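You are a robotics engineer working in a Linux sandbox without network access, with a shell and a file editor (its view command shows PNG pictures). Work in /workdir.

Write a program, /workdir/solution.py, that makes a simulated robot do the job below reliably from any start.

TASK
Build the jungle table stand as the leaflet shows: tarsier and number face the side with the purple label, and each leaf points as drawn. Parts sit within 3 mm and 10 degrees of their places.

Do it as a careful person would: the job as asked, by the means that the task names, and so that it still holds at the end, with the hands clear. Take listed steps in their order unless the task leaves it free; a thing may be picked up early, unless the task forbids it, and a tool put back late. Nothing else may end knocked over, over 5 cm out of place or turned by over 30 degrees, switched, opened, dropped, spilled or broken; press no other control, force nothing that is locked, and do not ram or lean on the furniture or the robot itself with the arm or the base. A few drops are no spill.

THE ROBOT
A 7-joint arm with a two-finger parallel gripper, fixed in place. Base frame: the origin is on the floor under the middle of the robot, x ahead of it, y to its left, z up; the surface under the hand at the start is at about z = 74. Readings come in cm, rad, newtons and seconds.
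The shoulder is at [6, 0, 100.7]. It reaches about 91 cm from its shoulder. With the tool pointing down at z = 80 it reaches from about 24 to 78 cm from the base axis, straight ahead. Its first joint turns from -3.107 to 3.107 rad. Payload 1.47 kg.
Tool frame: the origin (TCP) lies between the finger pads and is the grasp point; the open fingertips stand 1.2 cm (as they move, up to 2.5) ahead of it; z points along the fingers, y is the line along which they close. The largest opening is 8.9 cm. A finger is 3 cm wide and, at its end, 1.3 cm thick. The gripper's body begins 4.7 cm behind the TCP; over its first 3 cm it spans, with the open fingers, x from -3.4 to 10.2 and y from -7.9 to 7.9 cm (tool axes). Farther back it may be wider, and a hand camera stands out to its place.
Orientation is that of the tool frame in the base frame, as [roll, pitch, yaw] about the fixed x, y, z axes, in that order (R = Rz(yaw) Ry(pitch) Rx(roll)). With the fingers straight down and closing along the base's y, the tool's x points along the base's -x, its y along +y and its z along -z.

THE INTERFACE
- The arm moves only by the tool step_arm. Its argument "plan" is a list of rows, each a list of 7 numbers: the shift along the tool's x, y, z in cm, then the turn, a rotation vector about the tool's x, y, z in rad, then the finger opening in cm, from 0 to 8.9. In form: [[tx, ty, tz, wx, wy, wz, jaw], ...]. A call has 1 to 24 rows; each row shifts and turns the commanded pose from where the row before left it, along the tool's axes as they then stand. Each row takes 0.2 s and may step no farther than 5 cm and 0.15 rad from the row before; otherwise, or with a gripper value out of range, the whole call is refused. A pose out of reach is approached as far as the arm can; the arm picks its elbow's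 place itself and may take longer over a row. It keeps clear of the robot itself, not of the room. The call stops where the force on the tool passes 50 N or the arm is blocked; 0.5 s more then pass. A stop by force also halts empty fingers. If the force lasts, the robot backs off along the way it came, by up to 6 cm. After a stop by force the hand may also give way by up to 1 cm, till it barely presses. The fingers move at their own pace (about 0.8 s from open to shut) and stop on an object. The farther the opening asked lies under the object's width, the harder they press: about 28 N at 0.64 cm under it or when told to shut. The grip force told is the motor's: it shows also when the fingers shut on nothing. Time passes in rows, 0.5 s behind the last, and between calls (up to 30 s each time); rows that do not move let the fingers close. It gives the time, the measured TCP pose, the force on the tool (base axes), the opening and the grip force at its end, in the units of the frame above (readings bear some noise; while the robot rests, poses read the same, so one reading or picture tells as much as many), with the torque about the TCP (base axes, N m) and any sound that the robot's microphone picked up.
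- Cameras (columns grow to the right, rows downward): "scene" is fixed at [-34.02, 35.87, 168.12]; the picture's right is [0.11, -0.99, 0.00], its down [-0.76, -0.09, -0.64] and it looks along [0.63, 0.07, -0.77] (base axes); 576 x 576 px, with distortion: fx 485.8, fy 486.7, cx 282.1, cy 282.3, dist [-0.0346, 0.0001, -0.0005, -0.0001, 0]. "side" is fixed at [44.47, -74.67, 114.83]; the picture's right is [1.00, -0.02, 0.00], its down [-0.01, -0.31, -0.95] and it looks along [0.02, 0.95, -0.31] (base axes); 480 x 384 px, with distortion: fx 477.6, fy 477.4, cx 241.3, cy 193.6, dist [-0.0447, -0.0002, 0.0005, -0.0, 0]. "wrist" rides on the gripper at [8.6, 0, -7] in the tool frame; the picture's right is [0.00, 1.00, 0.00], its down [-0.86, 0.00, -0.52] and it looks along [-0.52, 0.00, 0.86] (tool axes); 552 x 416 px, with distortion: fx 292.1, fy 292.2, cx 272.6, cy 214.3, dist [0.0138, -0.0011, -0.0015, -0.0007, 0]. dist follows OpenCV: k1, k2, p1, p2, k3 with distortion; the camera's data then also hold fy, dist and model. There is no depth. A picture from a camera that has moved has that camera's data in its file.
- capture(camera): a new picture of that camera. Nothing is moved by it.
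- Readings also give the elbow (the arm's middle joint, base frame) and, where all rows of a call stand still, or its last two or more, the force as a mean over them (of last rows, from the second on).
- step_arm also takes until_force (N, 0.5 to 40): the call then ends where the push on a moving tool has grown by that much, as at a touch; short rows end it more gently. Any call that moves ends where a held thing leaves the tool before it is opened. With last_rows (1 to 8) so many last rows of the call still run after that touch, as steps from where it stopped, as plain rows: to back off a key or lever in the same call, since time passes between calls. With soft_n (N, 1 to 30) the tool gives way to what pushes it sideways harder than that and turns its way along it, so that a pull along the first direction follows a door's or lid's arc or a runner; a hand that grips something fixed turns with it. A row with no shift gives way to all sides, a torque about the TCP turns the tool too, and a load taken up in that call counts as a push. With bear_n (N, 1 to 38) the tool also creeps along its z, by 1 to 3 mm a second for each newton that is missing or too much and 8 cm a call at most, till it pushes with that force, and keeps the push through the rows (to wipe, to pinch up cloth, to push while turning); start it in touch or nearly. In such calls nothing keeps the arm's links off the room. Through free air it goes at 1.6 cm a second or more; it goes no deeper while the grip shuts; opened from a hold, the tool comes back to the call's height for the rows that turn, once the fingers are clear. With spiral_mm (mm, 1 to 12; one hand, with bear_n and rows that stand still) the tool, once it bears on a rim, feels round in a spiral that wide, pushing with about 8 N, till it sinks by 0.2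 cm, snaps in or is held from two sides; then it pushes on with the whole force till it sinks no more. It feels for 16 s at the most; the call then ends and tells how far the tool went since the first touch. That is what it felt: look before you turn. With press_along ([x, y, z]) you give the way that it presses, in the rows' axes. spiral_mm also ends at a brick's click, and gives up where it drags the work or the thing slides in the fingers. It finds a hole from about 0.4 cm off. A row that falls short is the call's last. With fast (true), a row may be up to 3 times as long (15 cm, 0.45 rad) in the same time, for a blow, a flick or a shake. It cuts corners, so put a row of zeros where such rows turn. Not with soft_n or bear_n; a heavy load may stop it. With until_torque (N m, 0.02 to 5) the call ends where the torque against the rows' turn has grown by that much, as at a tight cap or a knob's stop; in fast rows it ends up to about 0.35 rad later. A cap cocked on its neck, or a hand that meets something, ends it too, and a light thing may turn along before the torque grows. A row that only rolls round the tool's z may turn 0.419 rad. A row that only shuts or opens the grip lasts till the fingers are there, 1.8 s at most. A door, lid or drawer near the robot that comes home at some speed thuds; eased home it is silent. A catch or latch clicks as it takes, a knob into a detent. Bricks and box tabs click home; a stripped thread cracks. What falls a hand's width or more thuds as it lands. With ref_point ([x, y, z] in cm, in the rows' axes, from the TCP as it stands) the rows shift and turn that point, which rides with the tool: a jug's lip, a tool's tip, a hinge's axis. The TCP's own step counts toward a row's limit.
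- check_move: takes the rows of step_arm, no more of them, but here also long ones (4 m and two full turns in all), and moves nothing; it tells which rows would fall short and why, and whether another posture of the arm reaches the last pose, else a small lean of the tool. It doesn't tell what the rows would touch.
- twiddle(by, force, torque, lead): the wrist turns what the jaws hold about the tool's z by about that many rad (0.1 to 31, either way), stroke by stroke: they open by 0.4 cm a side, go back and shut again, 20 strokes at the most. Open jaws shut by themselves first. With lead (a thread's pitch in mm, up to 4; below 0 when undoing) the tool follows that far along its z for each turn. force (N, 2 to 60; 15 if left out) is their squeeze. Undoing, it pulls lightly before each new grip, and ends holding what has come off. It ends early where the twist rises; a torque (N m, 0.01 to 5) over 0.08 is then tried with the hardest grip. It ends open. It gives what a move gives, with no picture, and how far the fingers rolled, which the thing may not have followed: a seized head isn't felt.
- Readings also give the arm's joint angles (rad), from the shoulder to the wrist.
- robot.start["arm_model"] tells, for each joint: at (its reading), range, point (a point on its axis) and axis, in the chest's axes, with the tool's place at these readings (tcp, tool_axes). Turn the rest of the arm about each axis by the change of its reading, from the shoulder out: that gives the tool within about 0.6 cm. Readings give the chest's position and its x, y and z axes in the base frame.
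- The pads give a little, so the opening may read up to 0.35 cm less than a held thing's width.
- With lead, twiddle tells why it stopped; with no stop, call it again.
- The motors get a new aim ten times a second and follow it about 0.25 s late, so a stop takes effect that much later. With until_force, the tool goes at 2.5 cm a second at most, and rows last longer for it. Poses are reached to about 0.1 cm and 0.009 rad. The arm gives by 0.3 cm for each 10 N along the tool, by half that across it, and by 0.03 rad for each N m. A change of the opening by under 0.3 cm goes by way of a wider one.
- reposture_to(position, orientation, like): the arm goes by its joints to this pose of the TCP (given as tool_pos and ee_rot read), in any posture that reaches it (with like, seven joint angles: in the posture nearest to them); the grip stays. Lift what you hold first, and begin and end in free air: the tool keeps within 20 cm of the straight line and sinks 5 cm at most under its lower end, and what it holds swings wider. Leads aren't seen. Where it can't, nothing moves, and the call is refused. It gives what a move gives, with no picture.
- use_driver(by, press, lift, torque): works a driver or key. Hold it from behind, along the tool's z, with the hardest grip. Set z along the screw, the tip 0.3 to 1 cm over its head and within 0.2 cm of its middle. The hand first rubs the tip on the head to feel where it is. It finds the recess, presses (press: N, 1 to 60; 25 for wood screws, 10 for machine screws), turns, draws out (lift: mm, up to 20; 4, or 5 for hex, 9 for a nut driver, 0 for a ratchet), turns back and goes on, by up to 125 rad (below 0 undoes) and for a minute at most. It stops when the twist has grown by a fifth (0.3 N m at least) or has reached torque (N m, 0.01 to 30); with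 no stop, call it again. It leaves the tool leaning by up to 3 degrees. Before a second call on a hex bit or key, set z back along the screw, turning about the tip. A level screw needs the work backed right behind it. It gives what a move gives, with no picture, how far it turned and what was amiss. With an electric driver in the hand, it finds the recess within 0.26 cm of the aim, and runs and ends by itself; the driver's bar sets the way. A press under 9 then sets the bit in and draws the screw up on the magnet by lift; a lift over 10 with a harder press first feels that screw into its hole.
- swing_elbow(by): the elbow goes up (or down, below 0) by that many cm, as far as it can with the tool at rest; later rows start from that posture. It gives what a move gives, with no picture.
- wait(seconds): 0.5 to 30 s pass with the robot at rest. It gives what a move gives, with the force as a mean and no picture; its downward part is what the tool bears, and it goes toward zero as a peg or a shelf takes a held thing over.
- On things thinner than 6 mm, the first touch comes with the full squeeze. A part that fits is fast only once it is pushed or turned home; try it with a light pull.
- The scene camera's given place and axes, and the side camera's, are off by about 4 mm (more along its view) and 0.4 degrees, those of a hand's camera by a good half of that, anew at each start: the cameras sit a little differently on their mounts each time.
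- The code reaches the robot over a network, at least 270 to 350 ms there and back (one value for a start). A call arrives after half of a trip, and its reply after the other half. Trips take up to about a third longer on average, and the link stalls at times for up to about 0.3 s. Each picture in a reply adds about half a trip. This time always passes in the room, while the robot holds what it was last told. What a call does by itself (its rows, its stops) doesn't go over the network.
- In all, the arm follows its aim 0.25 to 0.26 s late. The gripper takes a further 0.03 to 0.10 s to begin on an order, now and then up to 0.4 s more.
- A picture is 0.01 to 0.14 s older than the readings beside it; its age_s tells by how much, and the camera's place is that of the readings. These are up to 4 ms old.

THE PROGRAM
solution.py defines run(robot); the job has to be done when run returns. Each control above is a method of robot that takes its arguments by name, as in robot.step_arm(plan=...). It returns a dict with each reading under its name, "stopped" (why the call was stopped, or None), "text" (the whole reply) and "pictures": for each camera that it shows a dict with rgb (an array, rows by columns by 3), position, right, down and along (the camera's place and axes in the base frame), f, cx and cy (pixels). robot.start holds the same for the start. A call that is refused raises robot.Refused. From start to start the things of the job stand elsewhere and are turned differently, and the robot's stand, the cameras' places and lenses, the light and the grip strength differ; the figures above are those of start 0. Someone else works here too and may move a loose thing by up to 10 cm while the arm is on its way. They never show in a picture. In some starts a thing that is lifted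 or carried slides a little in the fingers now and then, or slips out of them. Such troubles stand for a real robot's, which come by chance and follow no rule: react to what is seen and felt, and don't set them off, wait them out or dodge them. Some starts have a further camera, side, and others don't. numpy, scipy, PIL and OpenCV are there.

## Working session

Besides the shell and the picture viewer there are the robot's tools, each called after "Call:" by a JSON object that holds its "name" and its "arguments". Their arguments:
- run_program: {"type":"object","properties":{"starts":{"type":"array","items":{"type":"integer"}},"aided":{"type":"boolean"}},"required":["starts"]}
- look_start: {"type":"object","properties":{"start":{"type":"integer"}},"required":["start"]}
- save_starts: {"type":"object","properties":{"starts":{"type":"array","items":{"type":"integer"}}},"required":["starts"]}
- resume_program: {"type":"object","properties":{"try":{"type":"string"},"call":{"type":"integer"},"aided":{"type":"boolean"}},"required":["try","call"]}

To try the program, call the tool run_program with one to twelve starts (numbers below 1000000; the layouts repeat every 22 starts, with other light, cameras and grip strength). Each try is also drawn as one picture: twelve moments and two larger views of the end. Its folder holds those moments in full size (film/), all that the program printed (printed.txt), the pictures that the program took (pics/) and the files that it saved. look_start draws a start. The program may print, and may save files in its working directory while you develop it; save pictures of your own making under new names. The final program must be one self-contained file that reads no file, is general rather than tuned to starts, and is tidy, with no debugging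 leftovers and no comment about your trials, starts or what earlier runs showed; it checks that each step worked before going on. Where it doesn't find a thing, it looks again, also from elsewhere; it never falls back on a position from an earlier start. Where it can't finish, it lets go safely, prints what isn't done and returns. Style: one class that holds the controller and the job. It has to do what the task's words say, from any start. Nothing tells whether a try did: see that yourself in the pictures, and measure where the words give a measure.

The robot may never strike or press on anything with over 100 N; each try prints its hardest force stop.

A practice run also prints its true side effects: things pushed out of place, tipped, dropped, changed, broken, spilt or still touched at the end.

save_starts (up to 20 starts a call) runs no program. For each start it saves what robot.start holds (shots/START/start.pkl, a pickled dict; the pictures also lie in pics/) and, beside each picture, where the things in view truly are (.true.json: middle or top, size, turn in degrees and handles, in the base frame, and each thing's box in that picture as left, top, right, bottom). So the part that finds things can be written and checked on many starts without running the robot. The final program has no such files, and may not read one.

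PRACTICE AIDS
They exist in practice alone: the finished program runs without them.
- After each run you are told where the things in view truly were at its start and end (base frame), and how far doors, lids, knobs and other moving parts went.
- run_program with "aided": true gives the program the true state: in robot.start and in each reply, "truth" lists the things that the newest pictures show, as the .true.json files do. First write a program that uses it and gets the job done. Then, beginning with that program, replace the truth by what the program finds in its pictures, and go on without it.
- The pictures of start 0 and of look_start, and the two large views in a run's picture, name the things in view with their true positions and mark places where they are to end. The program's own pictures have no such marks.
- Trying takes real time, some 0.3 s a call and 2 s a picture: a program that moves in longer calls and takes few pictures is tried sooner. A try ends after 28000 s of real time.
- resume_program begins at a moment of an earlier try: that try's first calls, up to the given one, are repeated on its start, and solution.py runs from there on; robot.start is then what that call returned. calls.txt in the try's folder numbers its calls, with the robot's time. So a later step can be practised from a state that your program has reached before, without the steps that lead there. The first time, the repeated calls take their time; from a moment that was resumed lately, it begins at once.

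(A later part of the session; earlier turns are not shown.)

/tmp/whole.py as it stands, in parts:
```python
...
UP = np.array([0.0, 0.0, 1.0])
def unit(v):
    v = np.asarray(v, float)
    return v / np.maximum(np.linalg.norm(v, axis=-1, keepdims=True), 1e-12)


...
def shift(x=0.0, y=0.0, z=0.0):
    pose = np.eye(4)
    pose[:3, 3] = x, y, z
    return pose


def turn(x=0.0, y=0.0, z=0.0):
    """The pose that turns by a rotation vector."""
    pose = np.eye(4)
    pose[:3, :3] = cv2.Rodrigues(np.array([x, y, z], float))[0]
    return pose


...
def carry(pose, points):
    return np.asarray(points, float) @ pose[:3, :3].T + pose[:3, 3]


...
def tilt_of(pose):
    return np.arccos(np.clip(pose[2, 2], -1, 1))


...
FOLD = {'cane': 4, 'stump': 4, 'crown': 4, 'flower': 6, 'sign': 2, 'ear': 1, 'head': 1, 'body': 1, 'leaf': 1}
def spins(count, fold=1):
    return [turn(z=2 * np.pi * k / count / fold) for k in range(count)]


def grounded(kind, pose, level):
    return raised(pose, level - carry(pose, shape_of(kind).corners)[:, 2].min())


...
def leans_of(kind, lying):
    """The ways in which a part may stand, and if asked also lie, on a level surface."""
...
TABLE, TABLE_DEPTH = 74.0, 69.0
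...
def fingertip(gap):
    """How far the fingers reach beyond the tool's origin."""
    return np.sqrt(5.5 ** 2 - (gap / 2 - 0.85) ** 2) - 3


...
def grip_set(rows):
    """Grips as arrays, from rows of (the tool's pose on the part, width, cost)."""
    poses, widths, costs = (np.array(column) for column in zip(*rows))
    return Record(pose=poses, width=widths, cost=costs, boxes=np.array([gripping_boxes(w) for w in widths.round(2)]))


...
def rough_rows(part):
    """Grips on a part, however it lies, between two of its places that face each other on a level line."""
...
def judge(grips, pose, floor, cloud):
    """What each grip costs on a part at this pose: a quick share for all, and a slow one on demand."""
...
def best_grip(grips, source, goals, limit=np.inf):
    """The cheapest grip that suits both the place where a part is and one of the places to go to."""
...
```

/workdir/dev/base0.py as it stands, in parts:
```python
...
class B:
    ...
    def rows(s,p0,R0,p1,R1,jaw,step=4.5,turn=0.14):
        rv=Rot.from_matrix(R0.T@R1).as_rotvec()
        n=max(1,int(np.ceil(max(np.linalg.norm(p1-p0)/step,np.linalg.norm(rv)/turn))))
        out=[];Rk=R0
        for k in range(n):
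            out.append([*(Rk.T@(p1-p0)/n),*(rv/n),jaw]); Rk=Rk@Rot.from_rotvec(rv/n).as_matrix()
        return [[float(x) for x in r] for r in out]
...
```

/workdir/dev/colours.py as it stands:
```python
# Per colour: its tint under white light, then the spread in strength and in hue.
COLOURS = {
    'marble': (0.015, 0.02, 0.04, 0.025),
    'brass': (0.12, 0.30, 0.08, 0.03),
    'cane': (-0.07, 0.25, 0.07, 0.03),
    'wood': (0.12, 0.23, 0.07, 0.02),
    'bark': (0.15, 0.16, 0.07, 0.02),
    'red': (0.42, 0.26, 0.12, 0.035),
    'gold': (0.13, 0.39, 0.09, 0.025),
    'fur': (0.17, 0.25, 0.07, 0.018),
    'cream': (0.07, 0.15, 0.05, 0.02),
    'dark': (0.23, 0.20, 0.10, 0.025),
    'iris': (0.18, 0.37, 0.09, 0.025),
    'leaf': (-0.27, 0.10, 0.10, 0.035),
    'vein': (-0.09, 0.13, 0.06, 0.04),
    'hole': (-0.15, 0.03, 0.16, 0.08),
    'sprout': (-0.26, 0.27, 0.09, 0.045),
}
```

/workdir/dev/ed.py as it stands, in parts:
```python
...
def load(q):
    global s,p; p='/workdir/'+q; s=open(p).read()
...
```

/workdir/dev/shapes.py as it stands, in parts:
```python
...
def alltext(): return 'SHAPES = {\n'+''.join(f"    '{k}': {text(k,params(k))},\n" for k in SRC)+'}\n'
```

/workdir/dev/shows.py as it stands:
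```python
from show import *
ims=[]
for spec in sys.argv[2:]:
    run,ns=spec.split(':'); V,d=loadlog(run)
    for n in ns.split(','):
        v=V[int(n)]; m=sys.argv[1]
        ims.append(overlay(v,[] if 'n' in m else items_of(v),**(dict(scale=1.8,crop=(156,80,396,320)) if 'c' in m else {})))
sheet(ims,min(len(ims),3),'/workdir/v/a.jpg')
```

```bash
cd /workdir; sed -n '/===== body/,$p' runs/029_start135/trace.txt | grep -v 'changed by as much' | cut -c1-150 | head -90
```

```text
[283s p42] ===== body call 130
[294s p44] measured body 0.81 [66.86 -9.5  74.05] yaw 37 tilt 0 loose 14 clutter 227
[294s p44] grip w1.00 cost 0.09 [0.   0.   6.79] pitch 0 q [-0.17  0.58  0.06  1.55 -0.04  1.01 -1.52]
[306s p45] gap 1.01 27.5
[307s p45] !! body the body has left the fingers
[308s p45] STOP stopped in row 1: the held thing left the tool; the commanded pose is  [-0.2 -0.1 -0.4] [66.79, -9.48, 84.83]
[308s p45] ===== body call 142
[322s p47] new body 0.77 [ 53.46 -12.49  76.78] tilt 108
[335s p49] measured body 0.79 [ 53.47 -12.46  76.8 ] yaw 40 tilt 109 loose 14 clutter 1093
[335s p49] aside body inf 0
[335s p49] grip w4.78 cost 11.66 [-2.55 -0.98  0.45] pitch 102 q [-0.09  0.28 -0.12  2.05  0.04  0.82 -0.03]
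[359s p50] gap 4.15 26.1
[360s p50] STOP stopped in row 4: the held thing left the tool; the commanded pose is  [0.5 0.2 0.2] [54.79, -11.9, 82.0]
[360s p50] !! body the body has left the fingers
[362s p50] ===== body call 159
[377s p52] new body 0.77 [ 52.68 -11.91  76.32] tilt 99
[393s p54] measured body 0.84 [ 52.72 -11.93  76.36] yaw 2 tilt 99 loose 14 clutter 832
[393s p54] aside body inf 0
[393s p54] grip w4.36 cost 9.31 [-2.4  -1.6   1.74] pitch 99 q [-0.35  0.25  0.18  2.09 -0.07  0.8  -1.49]
[423s p55] gap 4.27 28.0
[424s p55] set down [56.47  6.19 76.03] tilt 90
[428s p56] held [-0.   -0.02  0.03] [-0.3 -0.1 -0.4] m0.33 | [-0.01 -0.12 -0.01] [-1.  -0.4  5.9] m0.36 gap 4.27
[437s p56] ===== body call 181
[447s p58] measured body 0.85 [57.32  6.58 76.38] yaw 89 tilt 100 loose 14 clutter 456
[447s p58] aside body inf 0
[447s p58] grip w4.39 cost 10.47 [-2.79 -0.25  1.72] pitch 100 q [-0.04  0.3   0.25  2.02 -0.1   0.84 -0.96]
[475s p59] gap 4.27 27.7
[476s p59] set down [55.29  6.23 76.02] tilt 90
[479s p60] held [-0.01 -0.1   0.  ] [-0.7 -0.9 -0.3] m0.41 | [-0.05 -0.13  0.01] [-1.2 -0.2  6.3] m0.39 gap 4.27
[488s p60] ===== body call 198
[498s p62] measured body 0.89 [55.31  6.56 76.33] yaw 59 tilt 99 loose 14 clutter 455
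[498s p62] aside body inf 0
[498s p62] grip w4.52 cost 9.74 [-3.22 -0.18  2.97] pitch 42 q [-0.08  0.28  0.3   2.05 -0.11  0.83 -1.47]
[528s p63] gap 0.0 22.6
[530s p63] !! body the fingers did not close on the body as they should
[532s p63] ===== body call 211
[556s p67] measured body 0.86 [60.48  4.42 76.4 ] yaw 174 tilt 100 loose 14 clutter 158
[556s p67] measured body 0.86 [60.48  4.42 76.4 ] yaw 174 tilt 100 loose 14 clutter 158
[556s p67] aside body inf 0
[556s p67] grip w4.39 cost 10.35 [-2.4  -1.62  1.76] pitch 99 q [ 0.07  0.34  0.    1.94 -0.    0.85  0.  ]
[583s p68] gap 4.27 27.3
[584s p68] set down [ 38.29 -47.09  76.02] tilt 90
[594s p69] held [ 0.01 -0.09  0.06] [-1.5 -1.   0.6] m0.26 | [0.02 0.01 0.05] [-2.  -0.2 11.4] m0.30 gap 4.27
[603s p69] ===== body call 233
[613s p71] measured body 0.80 [ 38.82 -47.11  76.23] yaw -36 tilt 97 loose 14 clutter 124
[613s p71] aside body inf 0
[613s p71] grip w4.35 cost 10.16 [-2.73  0.85  1.83] pitch 97 q [-0.83  0.56 -0.13  1.6   0.08  0.98 -0.56]
[640s p72] gap 4.25 27.7
[641s p72] set down [ 38.83 -49.86  76.02] tilt 90
[645s p73] held [-0.    0.    0.04] [ 0.3 -0.1 -1.2] m0.41 | [-0.05 -0.02  0.03] [ 0.2  0.  -1.8] m0.42 gap 4.25
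[654s p73] ===== body call 251
[666s p75] measured body 0.79 [ 39.1  -49.64  76.31] yaw 24 tilt 98 loose 14 clutter 118
[666s p75] aside body inf 0
[666s p75] grip w4.07 cost 7.82 [-3.14 -0.65  3.48] pitch 48 q [-0.98  0.56  0.06  1.6  -0.04  0.97 -0.49]
[692s p76] gap 0.0 21.7
[693s p76] !! body the fingers did not close on the body as they should
[695s p76] ===== body call 265
[706s p78] measured body 0.86 [ 36.24 -50.3   76.37] yaw -1 tilt 100 loose 14 clutter 98
[706s p78] aside body inf 0
[706s p78] grip w4.39 cost 10.70 [-2.76  0.61  1.74] pitch 99 q [-0.97  0.56  0.06  1.6  -0.04  0.97 -0.49]
[733s p79] gap 4.26 27.3
[735s p79] set down [ 39.01 -50.05  76.02] tilt 90
[738s p80] held [0.   0.   0.05] [ 1.2 -0.4 -1.1] m0.41 | [-0.01 -0.02  0.05] [ 0.5 -0.1 -1.5] m0.40 gap 4.26
[747s p80] ===== body call 282
[758s p82] measured body 0.81 [ 39.41 -49.68  76.25] yaw 29 tilt 98 loose 14 clutter 133
[758s p82] aside body inf 0
[758s p82] grip w4.07 cost 8.00 [-3.14 -0.65  3.49] pitch 48 q [-0.9   0.56 -0.03  1.6   0.02  0.98 -0.53]
[784s p83] gap 0.01 22.7
[785s p83] !! body the fingers did not close on the body as they should
[787s p83] ===== body call 295
[817s p87] measured body 0.70 [ 40.14 -52.98  76.43] yaw 75 tilt 101 loose 14 clutter 99
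[817s p87] measured body 0.70 [ 40.14 -52.98  76.43] yaw 75 tilt 101 loose 14 clutter 99
[817s p87] aside body inf 0
[817s p87] grip w4.64 cost 4.32 [-1.47 -1.15  3.07] pitch 41 q [-0.98  0.6  -0.01  1.54  0.01  1.   -0.52]
[841s p88] gap 4.4 27.8
[843s p88] set down [ 39.75 -49.94  74.33] tilt 11
[849s p89] held [ 0.03 -0.06  0.01] [-0.3 -0.  -0.6] m0.18 | [-0.74 -0.44 -0.1 ] [-7.2 12.7  0. ] m0.21 gap 4.36
[858s p89] ===== body call 316
[867s p91] measured body 0.80 [ 40.09 -50.17  74.07] yaw 12 tilt 0 loose 14 clutter 35
[867s p91] grip w1.00 cost 0.13 [0.   0.   6.79] pitch 0 q [-1.12  0.57  0.21  1.58 -0.14  1.   -0.43]
[883s p92] gap 1.03 27.8
[885s p92] !! body the body has left the fingers
[886s p92] STOP stopped in row 1: the held thing left the tool; the commanded pose is  [-0.1  0.5  0.1] [40.07, -50.13, 84.82]
[888s p92] END 3 cpu 215 wall 1084 {'reposture_to': 3, 'step_arm': 554, 'capture': 163, 'swing_elbow': 39}
```

```bash
cd /workdir && for s in 149 152 160 142 133; do echo "## $s"; grep -E '\] grip|\] gap|left the tool|!!' runs/029_start$s/trace.txt | grep -B3 '!!' | grep -v '^--' | sed -E 's/ q \[.*//; s/stopped in row//; s/the held thing left the tool; the commanded pose is/LEFT/' | cut -c1-110; done
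```

```text
## 149
[590s p77] grip w1.25 cost 1.55 [0.55 0.   3.3 ] pitch 0
[602s p78] gap 1.28 28.1
[609s p79] STOP  18: LEFT [-0.4  1.6  0. ] [48.93, -14.44, 96.92]
[609s p79] !! right ear the ear has left the fingers
[881s p121] grip w2.70 cost 3.09 [-1.1  -0.    2.63] pitch 0
[896s p122] gap 2.67 28.0
[908s p122] STOP  15: LEFT [-1.5  0.2 -4.5] [36.23, -41.9, 94.92]
[908s p122] !! right leaf the leaf has left the fingers
[1049s p141] grip w1.00 cost 0.08 [0.   0.   7.84] pitch 0
[1061s p142] gap 1.0 27.7
[1068s p143] STOP  18: LEFT [-0.2 -0.4 -0.1] [50.91, 7.33, 94.84]
[1068s p143] !! top right cane the cane has left the fingers
[1319s p172] gap 3.79 28.1
[1358s p177] grip w2.70 cost 1.39 [-0.68 -0.    2.51] pitch 20
[1371s p178] gap 0.01 21.5
[1372s p178] !! back leaf the fingers did not close on the leaf as they should
[1539s p198] grip w0.80 cost 0.12 [-0.   -0.    7.08] pitch 0
[1552s p199] gap 0.81 28.0
[1559s p200] STOP  17: LEFT [-0.2  0.2  0. ] [51.08, 7.23, 100.56]
[1559s p200] !! sign the sign has left the fingers
## 152
[430s p64] gap 0.57 26.7
[458s p69] grip w1.25 cost 3.51 [-0.   -0.    3.55] pitch 0
[476s p70] gap 1.31 27.3
[490s p73] !! left ear the ear sits badly in the fingers
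[520s p76] grip w1.25 cost 1.34 [-0.   -0.    3.55] pitch 0
[533s p77] gap 1.31 27.0
[544s p80] !! left ear the ear sits badly in the fingers
[571s p83] grip w1.25 cost 2.33 [ 0.55 -0.    3.55] pitch 0
[586s p84] gap 1.31 26.7
[596s p87] !! left ear the ear sits badly in the fingers
[630s p90] grip w1.25 cost 1.33 [-0.   -0.    3.55] pitch 0
[642s p91] gap 1.31 27.3
[653s p94] !! left ear the ear sits badly in the fingers
[728s p104] grip w1.33 cost 3.63 [-0.71 -0.07  3.91] pitch 20
[756s p105] gap 1.29 27.1
[763s p105] STOP  19: LEFT [-2.3  1.9 -0.5] [31.32, 53.89, 89.29]
[763s p105] !! right ear the ear has left the fingers
## 160
[709s p94] grip w3.67 cost 3.54 [ 3.28 -0.    3.07] pitch 0
[731s p95] gap 3.68 28.3
[734s p95] STOP  1: LEFT  [0.5 1.  2.7] [12.28, 54.51, 82.07]
[734s p95] !! left leaf the leaf has left the fingers
## 142
[292s p42] grip w2.80 cost 0.35 [0.   0.   3.67] pitch 0
[308s p43] gap 2.76 25.7
[335s p48] grip w1.00 cost 0.23 [-0.   -0.    6.79] pitch 0
[346s p49] !! body something has been moved
[364s p51] grip w1.00 cost 0.25 [-0.   -0.    6.79] pitch 0
[383s p52] gap 0.98 26.0
[390s p53] STOP  16: LEFT [-0.1  0.   0.6] [45.19, -16.06, 90.16]
[390s p53] !! body the body has left the fingers
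[749s p100] grip w2.70 cost 3.92 [-0.55 -0.    2.88] pitch 0
[768s p101] gap 2.68 25.9
[776s p101] STOP  24: LEFT [-0.1  0.3  0. ] [49.64, -32.94, 90.39]
[776s p101] !! left leaf the leaf has left the fingers
[1082s p133] gap 2.71 25.5
[1111s p136] grip w2.70 cost 3.74 [-1.1   0.    2.63] pitch 0
[1135s p137] gap 2.68 25.7
[1141s p137] !! left leaf the leaf has left the fingers
[1282s p154] grip w2.70 cost 2.18 [0.2  0.   2.69] pitch 10
[1298s p155] gap 2.72 25.7
[1302s p156] STOP  1: LEFT  [0.3 0.2 0.6] [52.14, 48.28, 80.91]
[1302s p156] !! right leaf the leaf has left the fingers
[1336s p160] grip w2.70 cost 4.06 [-0.39  0.    2.84] pitch 10
[1354s p161] gap 2.68 25.7
[1364s p162] !! right leaf the leaf has left the fingers
[1814s p212] grip w2.75 cost 24.15 [-0.19 -0.21 -1.46] pitch 169
[1835s p213] gap 2.66 25.8
[1838s p213] STOP  1: LEFT  [ 0.9 -1.1  1.6] [59.18, -9.52, 81.06]
[1838s p213] !! back leaf the leaf has left the fingers
## 133
[264s p38] grip w2.80 cost 2.82 [-0.15  0.27  3.74] pitch 30
[293s p39] gap 2.76 27.7
[298s p39] STOP  11: LEFT [-0.6 -1.3  1. ] [40.73, -54.52, 89.13]
[298s p39] !! right flower the flower has left the fingers
```

```bash
cd /workdir/dev; python3 shows.py f 029_start135:45,62,63,75,76,77,88,89,92;python3 - <<'E'
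import shapes
t=shapes.alltext(); print(t[t.index("'stump': ["):t.index("'head': [")]); print(t[t.index("'crown': ["):])
E
```

```text
'stump': [
        ('bark', lathe((2.3, 0), (2.2, 0.58))),
        ('bark', lathe((2.2, 0.58), (2.06, 2.38))),
        ('wood', peg(0.98, 2.38, 3.8, 0.11))],
    'flower': [
        ('red', lathe((0.89, 0), (0.89, 1.04))),
        ('red', lathe((0.89, 1.04), (1.23, 2.49))),
        *around(6, ('red', np.vstack([lathe((0.3, 1.04), sides=10) + [0.89 - 0.3, 0, 0], lathe((0.44, 2.43), (0.44, 2.5), sides=10) + [1.08, 0, 0]]))),
        ('gold', lathe((0.52, 2.49), (0.52, 2.5), sides=16))],
    'body': [
        ('fur', lathe((1.65, 0), (2.03, 0.76), (2.03, 1.98), (1.71, 3.3), (1.46, 4.18), oval=1.01)),
        ('wood', peg(0.99, 4.18, 5.6, 0.16)),
        ('cream', rod((0, -1.5, 1.89), (0, -2.04, 1.89), 1.36, 0.99) * [0.87, 1, 1]),
        *mirrored(('fur', rod((1.58, -0.37, 3.31), (1.85, -1.43, 2.49), 0.3)),
                  ('fur', rod((1.85, -1.43, 2.49), (0.73, -2.24, 2.7), 0.3)),
                  ('red', lathe((0.52, 0), (0.52, 0.3), (0.3, 0.6), oval=1.28, sides=12) + [1.35, -1.47, 0])),
        ('fur', rod((0, 1.7, 0.69), (0, 2.99, 0.89), 0.25)),
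        ('fur', rod((0, 2.99, 0.89), (0, 3.39, 2.15), 0.25)),
        ('fur', rod((0, 3.39, 2.15), (0, 2.91, 3.4), 0.25))],
    
'crown': [
        ('leaf', lathe((1.33, 0), (1.33, 2.85))),
        *around(4, ('sprout', blade((0.47, 3.07), (2.35, 6.12), 1.9, 0.26, 0.81, 0.9)))],
    'sign': [
        ('gold', lathe((1.34, 0), (1.34, 3.06))),
        ('gold', carry(shift(z=5.29) @ turn(x=np.pi / 2), lathe((2.38, -0.4), (2.38, 0.4), sides=40)))],
}
```

View /workdir/v/a.jpg

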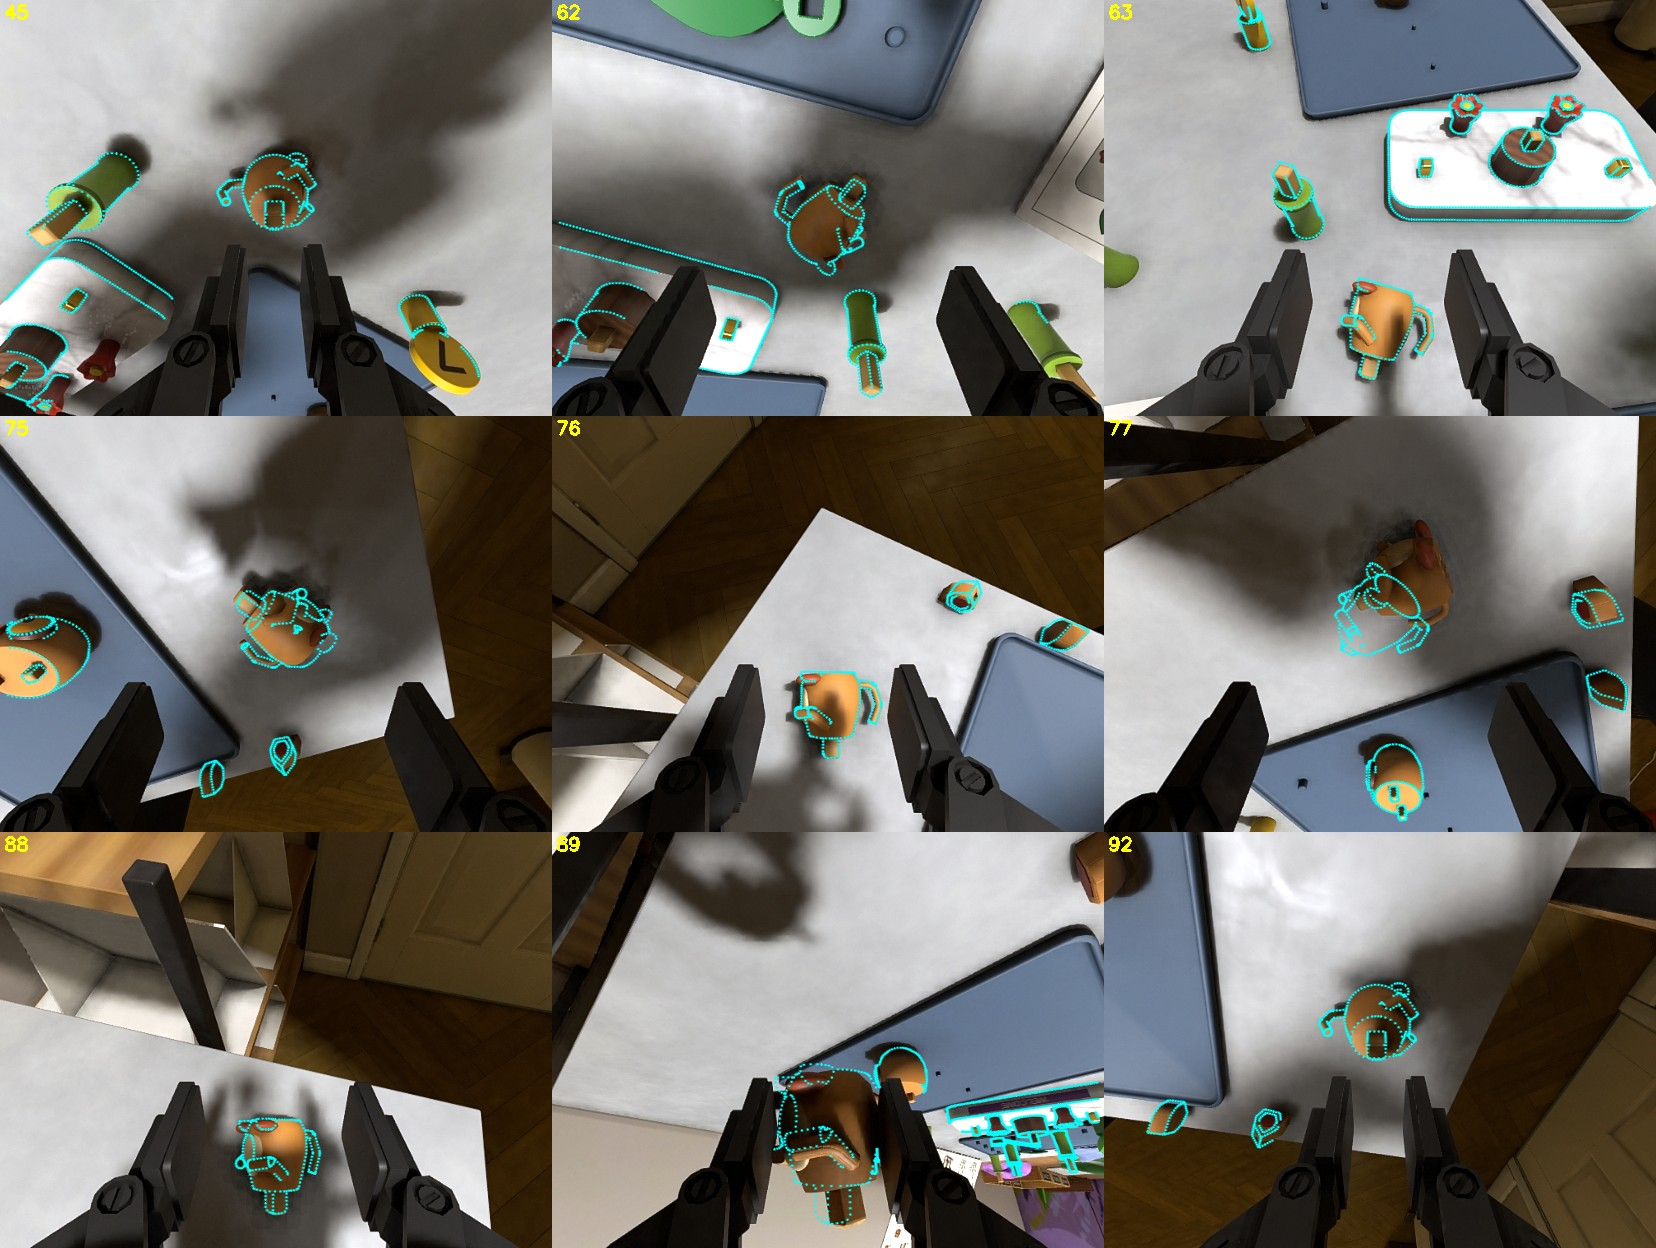

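```bash
cd /workdir/dev; cat > t35.py <<'E'
from mock import *
def study(kind,lean):
    rest=grounded(kind,lean,0); none=np.zeros((0,3))
    part=Record(kind=kind,pose=shift(54,0,74)@rest); t=time.process_time(); rows=rough_rows(part); t=time.process_time()-t
    if not rows: return 'no rows'
    g=grip_set(rows); res=[]
    goals=[]
    for tilt in (0,.2):
        up=turn(*unit(np.cross(rest[:3,2],UP))*(tilt_of(rest)-tilt))@rest
        for r in (45,58):
          for sp in spins(12):
            x=judge(g,shift(6+r,0,74)@grounded(kind,sp@up,0),TABLE,none); x.cost+=2*tilt; goals.append(x)
    for sp in spins(12):
        b=best_grip(g,judge(g,shift(54,0,74)@sp@rest,TABLE,none),goals); res.append((b.cost,b,shift(54,0,74)@sp@rest) if b else (99,None,None))
    c,b,p=min(res,key=lambda r:r[0])
    if b is None: return f'NONE rows {len(rows)}'
    k=[i for i in range(len(rows)) if rows[i][0] is b.pose or np.allclose(rows[i][0],b.pose)][0]
    L=lambda p:f'{180-np.degrees(tilt_of(p@b.pose)):.0f}'
    return f'c{c:.1f} own {g.cost[k]:.1f} w{b.width:.1f} L{L(p)}>{L(b.goal)} t{np.degrees(tilt_of(b.goal)):.0f} tip {carry(b.pose,[0,0,fingertip(b.width)])} yaws {sum(r[0]<c+3 for r in res)} rows {len(rows)} {t:.1f}s'
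for kind in sys.argv[1:] or FOLD:
    for lean in leans_of(kind,True):
        if tilt_of(lean)>.7: print(kind,f'tilt {np.degrees(tilt_of(lean)):.0f} down {-lean[2,:3]}',study(kind,lean),flush=True)
E
OMP_NUM_THREADS=1 timeout 570 python3 t35.py
```

```text
cane tilt 90 down [ 0.3 -0.9 -0. ] c3.6 own 1.9 w2.7 L50>40 t0 tip [-0.1  0.3  3.6] yaws 12 rows 1316 0.8s
cane tilt 90 down [-0.9  0.3 -0. ] c3.9 own 1.9 w2.7 L30>60 t0 tip [-0.3  0.1  4.2] yaws 12 rows 1134 0.7s
cane tilt 180 down [-0. -0.  1.] c1.6 own 1.6 w2.7 L0>0 t180 tip [-0.3  0.2  6.1] yaws 12 rows 29434 2.4s
stump tilt 96 down [-0.8 -0.5  0.1] c4.1 own 2.0 w4.3 L70>14 t11 tip [0.3 0.2 0.6] yaws 12 rows 6442 1.3s
stump tilt 96 down [0.1 1.  0.1] c4.2 own 2.0 w4.3 L70>14 t11 tip [-0.  -0.4  0.6] yaws 12 rows 6762 1.2s
stump tilt 140 down [-0.  -0.6  0.8] NONE rows 6904
stump tilt 136 down [0.5 0.5 0.7] NONE rows 6058
stump tilt 180 down [-0. -0.  1.] c1.8 own 1.8 w4.6 L0>0 t180 tip [-0.   0.2  2.1] yaws 12 rows 22334 1.9s
crown tilt 84 down [-0.7  0.7 -0.1] c3.1 own 1.9 w3.7 L40>44 t0 tip [ 0.3 -0.3  5. ] yaws 12 rows 1464 1.1s
crown tilt 79 down [-1.   0.1 -0.2] c3.4 own 2.2 w4.9 L50>29 t0 tip [-0.1  0.   4.6] yaws 12 rows 1842 1.1s
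crown tilt 180 down [-0. -0.  1.] c1.5 own 1.5 w2.7 L0>0 t180 tip [-0.  -0.3  4.1] yaws 12 rows 22118 2.1s
crown tilt 148 down [-0.5 -0.   0.9] NONE rows 4034
flower tilt 180 down [-0. -0.  1.] c1.5 own 1.5 w1.8 L0>0 t180 tip [-0.6  0.   1.5] yaws 12 rows 10822 0.9s
flower tilt 79 down [-0.8  0.5 -0.2] c3.9 own 2.0 w3.0 L50>29 t0 tip [ 0.2 -0.1  1.4] yaws 12 rows 3308 0.6s
sign tilt 101 down [-0.1 -1.   0.2] c4.8 own 2.2 w4.8 L60>32 t11 tip [0.4 0.3 3.9] yaws 12 rows 1294 0.9s
sign tilt 92 down [ 0.4 -0.9  0. ] c4.7 own 2.1 w2.7 L20>60 t11 tip [ 0.1 -0.2  1.3] yaws 12 rows 530 0.8s
sign tilt 78 down [ 1.  -0.  -0.2] c2.5 own 1.5 w0.8 L40>38 t0 tip [-0.7 -0.   4.1] yaws 12 rows 2472 1.2s
sign tilt 175 down [ 0.1 -0.   1. ] NONE rows 19966
ear tilt 90 down [-0. -1. -0.] c5.5 own 2.6 w2.1 L20>59 t11 tip [-0.   0.   1.5] yaws 12 rows 5274 0.5s
ear tilt 90 down [-0.  1. -0.] c5.4 own 2.7 w2.1 L60>19 t11 tip [ 0.  -1.   0.5] yaws 12 rows 5868 0.5s
ear tilt 99 down [ 1.  -0.   0.2] c4.4 own 1.8 w1.3 L20>68 t11 tip [ 0.  -0.   2.4] yaws 12 rows 3018 0.4s
ear tilt 99 down [-1.  -0.   0.2] c4.4 own 1.8 w1.3 L20>68 t11 tip [-0.  -0.   2.4] yaws 12 rows 3278 0.4s
ear tilt 130 down [ 0.8 -0.   0.6] NONE rows 5214
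ear tilt 130 down [-0.8 -0.   0.6] NONE rows 5224
head tilt 63 down [-0.  -0.9 -0.5] c2.6 own 1.9 w5.6 L20>43 t0 tip [-0.  -0.9  2.1] yaws 12 rows 8738 2.2s
head tilt 85 down [ 0.1  1.  -0.1] c3.3 own 1.8 w5.6 L50>23 t11 tip [0.  0.1 1.3] yaws 12 rows 11246 2.3s
head tilt 47 down [ 0.1  0.7 -0.7] c2.2 own 1.8 w5.6 L30>17 t0 tip [0.  0.2 1.6] yaws 12 rows 15902 2.6s
head tilt 69 down [-0.4  0.8 -0.4] c2.7 own 1.8 w5.6 L30>28 t11 tip [-0.3  0.3  1.7] yaws 12 rows 10322 2.3s
head tilt 104 down [-0.  -1.   0.3] c3.8 own 1.8 w5.6 L60>33 t11 tip [-0.  -0.5  1.7] yaws 12 rows 9554 1.9s
head tilt 43 down [-0.5  0.4 -0.7] c2.1 own 1.8 w5.4 L20>23 t0 tip [-0.5  0.1  1.7] yaws 12 rows 16988 2.2s
head tilt 43 down [ 0.5  0.4 -0.7] c2.1 own 1.8 w5.4 L20>23 t0 tip [0.5 0.1 1.7] yaws 12 rows 16968 2.3s
head tilt 41 down [-0.6 -0.1 -0.8] c2.0 own 1.7 w4.9 L20>21 t0 tip [ 0.1 -0.1  1.5] yaws 12 rows 17788 2.3s
head tilt 41 down [ 0.6 -0.1 -0.8] c2.0 own 1.7 w4.9 L20>21 t0 tip [-0.1 -0.1  1.5] yaws 12 rows 18188 2.6s
head tilt 66 down [-0.8 -0.4 -0.4] c2.5 own 1.8 w5.2 L30>36 t0 tip [-0.4 -0.5  1.9] yaws 12 rows 12234 2.2s
head tilt 66 down [ 0.8 -0.4 -0.4] c2.5 own 1.8 w5.2 L30>36 t0 tip [ 0.4 -0.5  1.9] yaws 12 rows 12336 2.3s
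head tilt 152 down [-0.  -0.5  0.9] NONE rows 13034
head tilt 84 down [-0.9  0.4 -0.1] c3.1 own 1.9 w5.1 L50>34 t0 tip [-0.6  0.   1.9] yaws 12 rows 12106 2.3s
head tilt 84 down [ 0.9  0.4 -0.1] c3.0 own 1.8 w5.1 L50>34 t0 tip [0.6 0.  1.9] yaws 12 rows 12218 2.4s
head tilt 96 down [-1.  -0.3  0.1] c3.4 own 1.7 w4.9 L50>35 t11 tip [-0.6 -0.3  1.9] yaws 12 rows 13694 2.4s
head tilt 96 down [ 1.  -0.3  0.1] c3.4 own 1.7 w4.9 L50>35 t11 tip [ 0.6 -0.3  1.9] yaws 12 rows 13876 2.4s
head tilt 152 down [0.  0.5 0.9] NONE rows 16318
head tilt 130 down [ 0.5 -0.5  0.6] NONE rows 15592
head tilt 130 down [-0.5 -0.5  0.6] NONE rows 15778
body tilt 104 down [-0.9  0.3  0.2] c4.7 own 2.3 w4.4 L60>35 t11 tip [-0.1 -0.3  2.4] yaws 12 rows 1816 1.4s
body tilt 104 down [0.9 0.3 0.2] c4.7 own 2.3 w4.4 L60>35 t11 tip [ 0.1 -0.3  2.3] yaws 12 rows 1804 1.3s
body tilt 82 down [-0.  -1.  -0.1] c3.3 own 2.0 w4.0 L20>51 t11 tip [-0.  -0.8  2.3] yaws 12 rows 5956 1.6s
body tilt 122 down [-0.8 -0.2  0.5] NONE rows 1562
body tilt 122 down [ 0.8 -0.2  0.5] NONE rows 1754
body tilt 126 down [-0.  -0.8  0.6] NONE rows 2716
body tilt 92 down [-0.6 -0.8  0. ] c3.7 own 2.1 w4.6 L60>32 t0 tip [-0.  -0.5  1.8] yaws 12 rows 5658 1.6s
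body tilt 92 down [ 0.6 -0.8  0. ] c3.7 own 2.1 w4.6 L60>32 t0 tip [ 0.  -0.5  1.8] yaws 12 rows 5594 1.6s
body tilt 143 down [0.  0.6 0.8] NONE rows 9800
body tilt 180 down [-0. -0.  1.] c1.7 own 1.7 w4.6 L0>0 t180 tip [-0.2 -0.1  4.1] yaws 12 rows 5802 1.9s
leaf tilt 170 down [-0.2 -0.   1. ] NONE rows 880
leaf tilt 90 down [-0.1  1.   0. ] NONE rows 540
leaf tilt 90 down [-0.1 -1.  -0. ] NONE rows 514
leaf tilt 90 down [-1.  -0.1  0. ] c3.2 own 1.8 w3.7 L50>29 t11 tip [ 3.6 -0.1  0.9] yaws 12 rows 1324 0.9s
```

```bash
cd /workdir/dev; cat > t36.py <<'E'
from t22 import *
d=pickle.load(open('/workdir/runs/029_start148/log.pkl','rb'))
l=[l for l in d['log'] if l['tag']=='hover' and l['held'][0]=='ear'][0]
print(type(l['truth']), [t for t in l['truth'] if 'ear' in t['name'] or 'head' in t['name']])
E
python3 t36.py
```

```text
<class 'list'> [{'name': 'tarsier head', 'centre': [51.9, 12.2, 85.2], 'size': [5.6, 5.0, 4.9], 'yaw': 66.0, 'tilt': 0, 'foot_top_z': [82.8, 87.7]}, {'name': 'tarsier ear', 'centre': [51.3, 10.9, 92.2], 'size': [2.1, 1.3, 3.0], 'yaw': 67.0, 'tilt': 0, 'foot_top_z': [90.7, 93.7]}, {'name': 'tarsier ear', 'centre': [49.6, -22.4, 76.0], 'size': [2.1, 1.3, 3.0], 'yaw': -134.0, 'tilt': 0, 'foot_top_z': [74.5, 77.5]}]
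```

```bash
cd /workdir && ls && wc -l src/*.py && cat dev/make.py
```

```text
dev
pics
runs
shots
solution.py
src
start0
v
  214 src/a_geo.py
  217 src/b_vis.py
  336 src/c_find.py
  290 src/d_plan.py
  711 src/e_job.py
 1768 total
import sys,glob,os; sys.path.insert(0,'/workdir/dev')
import shapes
s='\n\n'.join(open(f).read() for f in sorted(glob.glob('/workdir/src/*.py')))
s=s.replace('#SHAPES\n',shapes.alltext()).replace('#COLOURS\n',open('/workdir/dev/colours.py').read())
for a in sys.argv[1:2]: s+='\n\n'+open(f'/workdir/dev/{a}.py').read()
if len(sys.argv)>2: s=s.replace('RESUME = None',f'RESUME = ({sys.argv[2]!r}, {sys.argv[3]})')
compile(s,'solution.py','exec'); open('/workdir/solution.py','w').write(s); print(s.count('\n'),'lines')
```

```bash
cd /workdir && cat src/a_geo.py
```

```text
"""Builds the jungle table stand, step by step as its leaflet shows.

Each part is known by its shape and colours. The hand's camera finds it, measures it
on the table and again in the fingers, and checks it once it sits on its peg.
Lengths are in cm and angles in rad; a pose is a 4 x 4 matrix.
"""
from collections import Counter
from contextlib import suppress
from functools import lru_cache, partial
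from itertools import combinations, permutations, product
from types import SimpleNamespace as Record

import cv2
import numpy as np
from scipy.spatial import ConvexHull, cKDTree
from scipy.spatial.transform import Rotation

# ---------------------------------------------------------------- poses

UP = np.array([0.0, 0.0, 1.0])


def unit(v):
    v = np.asarray(v, float)
    return v / np.maximum(np.linalg.norm(v, axis=-1, keepdims=True), 1e-12)


def wrap(angle, period=2 * np.pi):
    return (angle + period / 2) % period - period / 2


def shift(x=0.0, y=0.0, z=0.0):
    pose = np.eye(4)
    pose[:3, 3] = x, y, z
    return pose


def turn(x=0.0, y=0.0, z=0.0):
    """The pose that turns by a rotation vector."""
    pose = np.eye(4)
    pose[:3, :3] = cv2.Rodrigues(np.array([x, y, z], float))[0]
    return pose


def inverse(pose):
    back = np.eye(4)
    back[:3, :3] = pose[:3, :3].T
    back[:3, 3] = -pose[:3, :3].T @ pose[:3, 3]
    return back


def carry(pose, points):
    return np.asarray(points, float) @ pose[:3, :3].T + pose[:3, 3]


def rotation_of(pose):
    return Rotation.from_matrix(pose[:3, :3]).as_rotvec()


def heading(pose):
    return np.arctan2(pose[1, 0] - pose[0, 1], pose[0, 0] + pose[1, 1])


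def tilt_of(pose):
    return np.arccos(np.clip(pose[2, 2], -1, 1))


def angle_between(one, two):
    return np.linalg.norm(rotation_of(inverse(one) @ two))


def raised(pose, by):
    return shift(z=by) @ pose


def nudge(pose, step, about):
    """The pose, shifted by step[:3] and turned by step[3:] about a point."""
    return shift(*(about + step[:3])) @ turn(*step[3:]) @ shift(*-about) @ pose


# ---------------------------------------------------------------- shapes of the parts

def box(x0, x1, y0, y1, z0, z1):
    return np.array([[x, y, z] for x in (x0, x1) for y in (y0, y1) for z in (z0, z1)], float)


def lathe(*rings, oval=1.0, sides=28):
    """Rings of (radius, height) round the z axis."""
    a = np.arange(sides) * 2 * np.pi / sides
    return np.vstack([np.c_[r * np.cos(a), oval * r * np.sin(a), np.full(sides, z)] for r, z in rings])


def peg(width, foot, top, bevel, x=0.0, y=0.0):
    a, b = width / 2, width / 2 - bevel
    return np.vstack([box(-a, a, -a, a, foot, top - bevel), box(-b, b, -b, b, foot, top)]) + [x, y, 0]


def rod(start, end, radius, end_radius=None):
    axis = np.subtract(end, start)
    swing = unit(np.cross(UP, axis)) * np.arccos(unit(axis)[2])
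    rings = (radius, 0), (end_radius or radius, np.linalg.norm(axis))
    return carry(shift(*start) @ turn(*swing), lathe(*rings, sides=16))


def blade(root, tip, width, thick, belly, full, part=(0.0, 1.0)):
    """A pointed leaf from root to tip, both given as (x, z)."""
    t = np.linspace(*part, 15)
    half = width / 2 * np.sin(np.pi * t ** belly).clip(1e-3) ** full
    dx, dz = np.subtract(tip, root)
    flat = np.vstack([np.c_[t * np.hypot(dx, dz), side * half, np.full(len(t), z)]
                      for side in (-1, 1) for z in (-thick / 2, thick / 2)])
    return carry(shift(root[0], 0, root[1]) @ turn(y=-np.arctan2(dz, dx)), flat)


def mirrored(*solids):
    return [(colour, points * [side, 1, 1]) for colour, points in solids for side in (1, -1)]


def around(count, *solids):
    return [(colour, carry(turn(z=2 * np.pi * k / count), points)) for colour, points in solids for k in range(count)]


def slab(outline, y0, y1):
    """A plate, mirrored about x = 0, from (x, z) points."""
    return np.array([[side * x, y, z] for x, z in outline for side in (1, -1) for y in (y0, y1)], float)


#SHAPES


def build(solids):
    """Turns convex solids into what is needed to draw them and to find their edges."""
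    pieces, samples = [], []
    for colour, points in solids:
        hull = ConvexHull(points)
        corners = points[hull.vertices]
        middle = (corners.max(0) + corners.min(0)) / 2
        pieces.append(Record(colour=colour, corners=corners, middle=middle,
                             radius=np.linalg.norm(corners - middle, axis=1).max(),
                             planes=np.unique(hull.equations.round(6), axis=0)))
        for face, others in enumerate(hull.neighbors):
            for k, other in enumerate(others):
                one, two = hull.equations[[face, other], :3]
                if other < face or one @ two > 0.99999:
                    continue
                a, b = points[np.delete(hull.simplices[face], k)]
                length = np.linalg.norm(b - a)
                count = max(1, round(length / 0.22))
                samples += [[*(a + (b - a) * (i + 0.5) / count), *((b - a) / length), *one, *two,
                             length / count, len(pieces) - 1] for i in range(count)]
    samples = np.array(samples)
    corners = np.vstack([p.corners for p in pieces])
    middle = (corners.max(0) + corners.min(0)) / 2
    return Record(pieces=pieces, corners=corners, middle=middle,
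                  radius=np.linalg.norm(corners - middle, axis=1).max(),
                  point=samples[:, :3], along=samples[:, 3:6], one=samples[:, 6:9], two=samples[:, 9:12],
                  length=samples[:, 12], piece=samples[:, 13].astype(int))


@lru_cache(None)
def shape_of(kind):
    return build(SHAPES['plinth'][1:] if kind == 'pegs' else SHAPES[kind])


@lru_cache(None)
def skin_of(kind):
    """Points all over the surface of a part."""
    spacing = 0.8 if kind == 'plinth' else 0.4
    points = []
    for _, solid in SHAPES[kind]:
        for a, b, c in solid[ConvexHull(solid).simplices]:
            count = int(max(np.linalg.norm([b - a, c - a, c - b], axis=1)) / spacing) + 1
            i, j = np.triu_indices(count + 1)
            points.append(a + np.outer(i, b - a) / count + np.outer(j - i, c - a) / count)
    points = np.vstack(points)
    points = points[np.argsort(-np.linalg.norm(points - shape_of(kind).middle, axis=1))]
    return points[np.unique(np.round(points / spacing), axis=0, return_index=True)[1]]


# How many times in a full turn each part looks the same.
FOLD = {'cane': 4, 'stump': 4, 'crown': 4, 'flower': 6, 'sign': 2, 'ear': 1, 'head': 1, 'body': 1, 'leaf': 1}


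def spins(count, fold=1):
    return [turn(z=2 * np.pi * k / count / fold) for k in range(count)]


def grounded(kind, pose, level):
    return raised(pose, level - carry(pose, shape_of(kind).corners)[:, 2].min())


@lru_cache(None)
def leans_of(kind, lying):
    """The ways in which a part may stand, and if asked also lie, on a level surface."""
    downs = [-UP, turn(y=-0.36)[:3, :3] @ -UP] if kind == 'leaf' else [-UP]
    if lying:
        solids = [points for _, points in SHAPES[kind]]
        centre = np.average([points.mean(0) for points in solids], 0, [ConvexHull(p).volume for p in solids])
        planes = ConvexHull(np.vstack(solids)).equations
        height = -(planes[:, :3] @ centre + planes[:, 3])
        overhang = ((centre + planes[:, :3] * height[:, None]) @ planes[:, :3].T + planes[:, 3]).max(1)
        for k in np.argsort(height):
            twins = np.array([carry(spin, planes[k, :3]) for spin in spins(FOLD[kind])])
            if overhang[k] < 0.03 and (twins @ np.transpose(downs)).max() < 0.88:
                downs.append(planes[k, :3])
    return [turn(*unit(np.cross(down, -UP) + [1e-9, 0, 0]) * np.arccos(np.clip(-down[2], -1, 1))) for down in downs]


@lru_cache(None)
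def rests_of(kind, lying):
    """All those ways, turned to every side, on the level z = 0."""
    upright = spins({'leaf': 18, 'flower': 1, 'cane': 1, 'stump': 1}.get(kind, 12 // FOLD[kind]), FOLD[kind])
    return [grounded(kind, spin @ lean, 0) for lean in leans_of(kind, lying)
            for spin in (upright if tilt_of(lean) < 0.4 else spins(14))]
```

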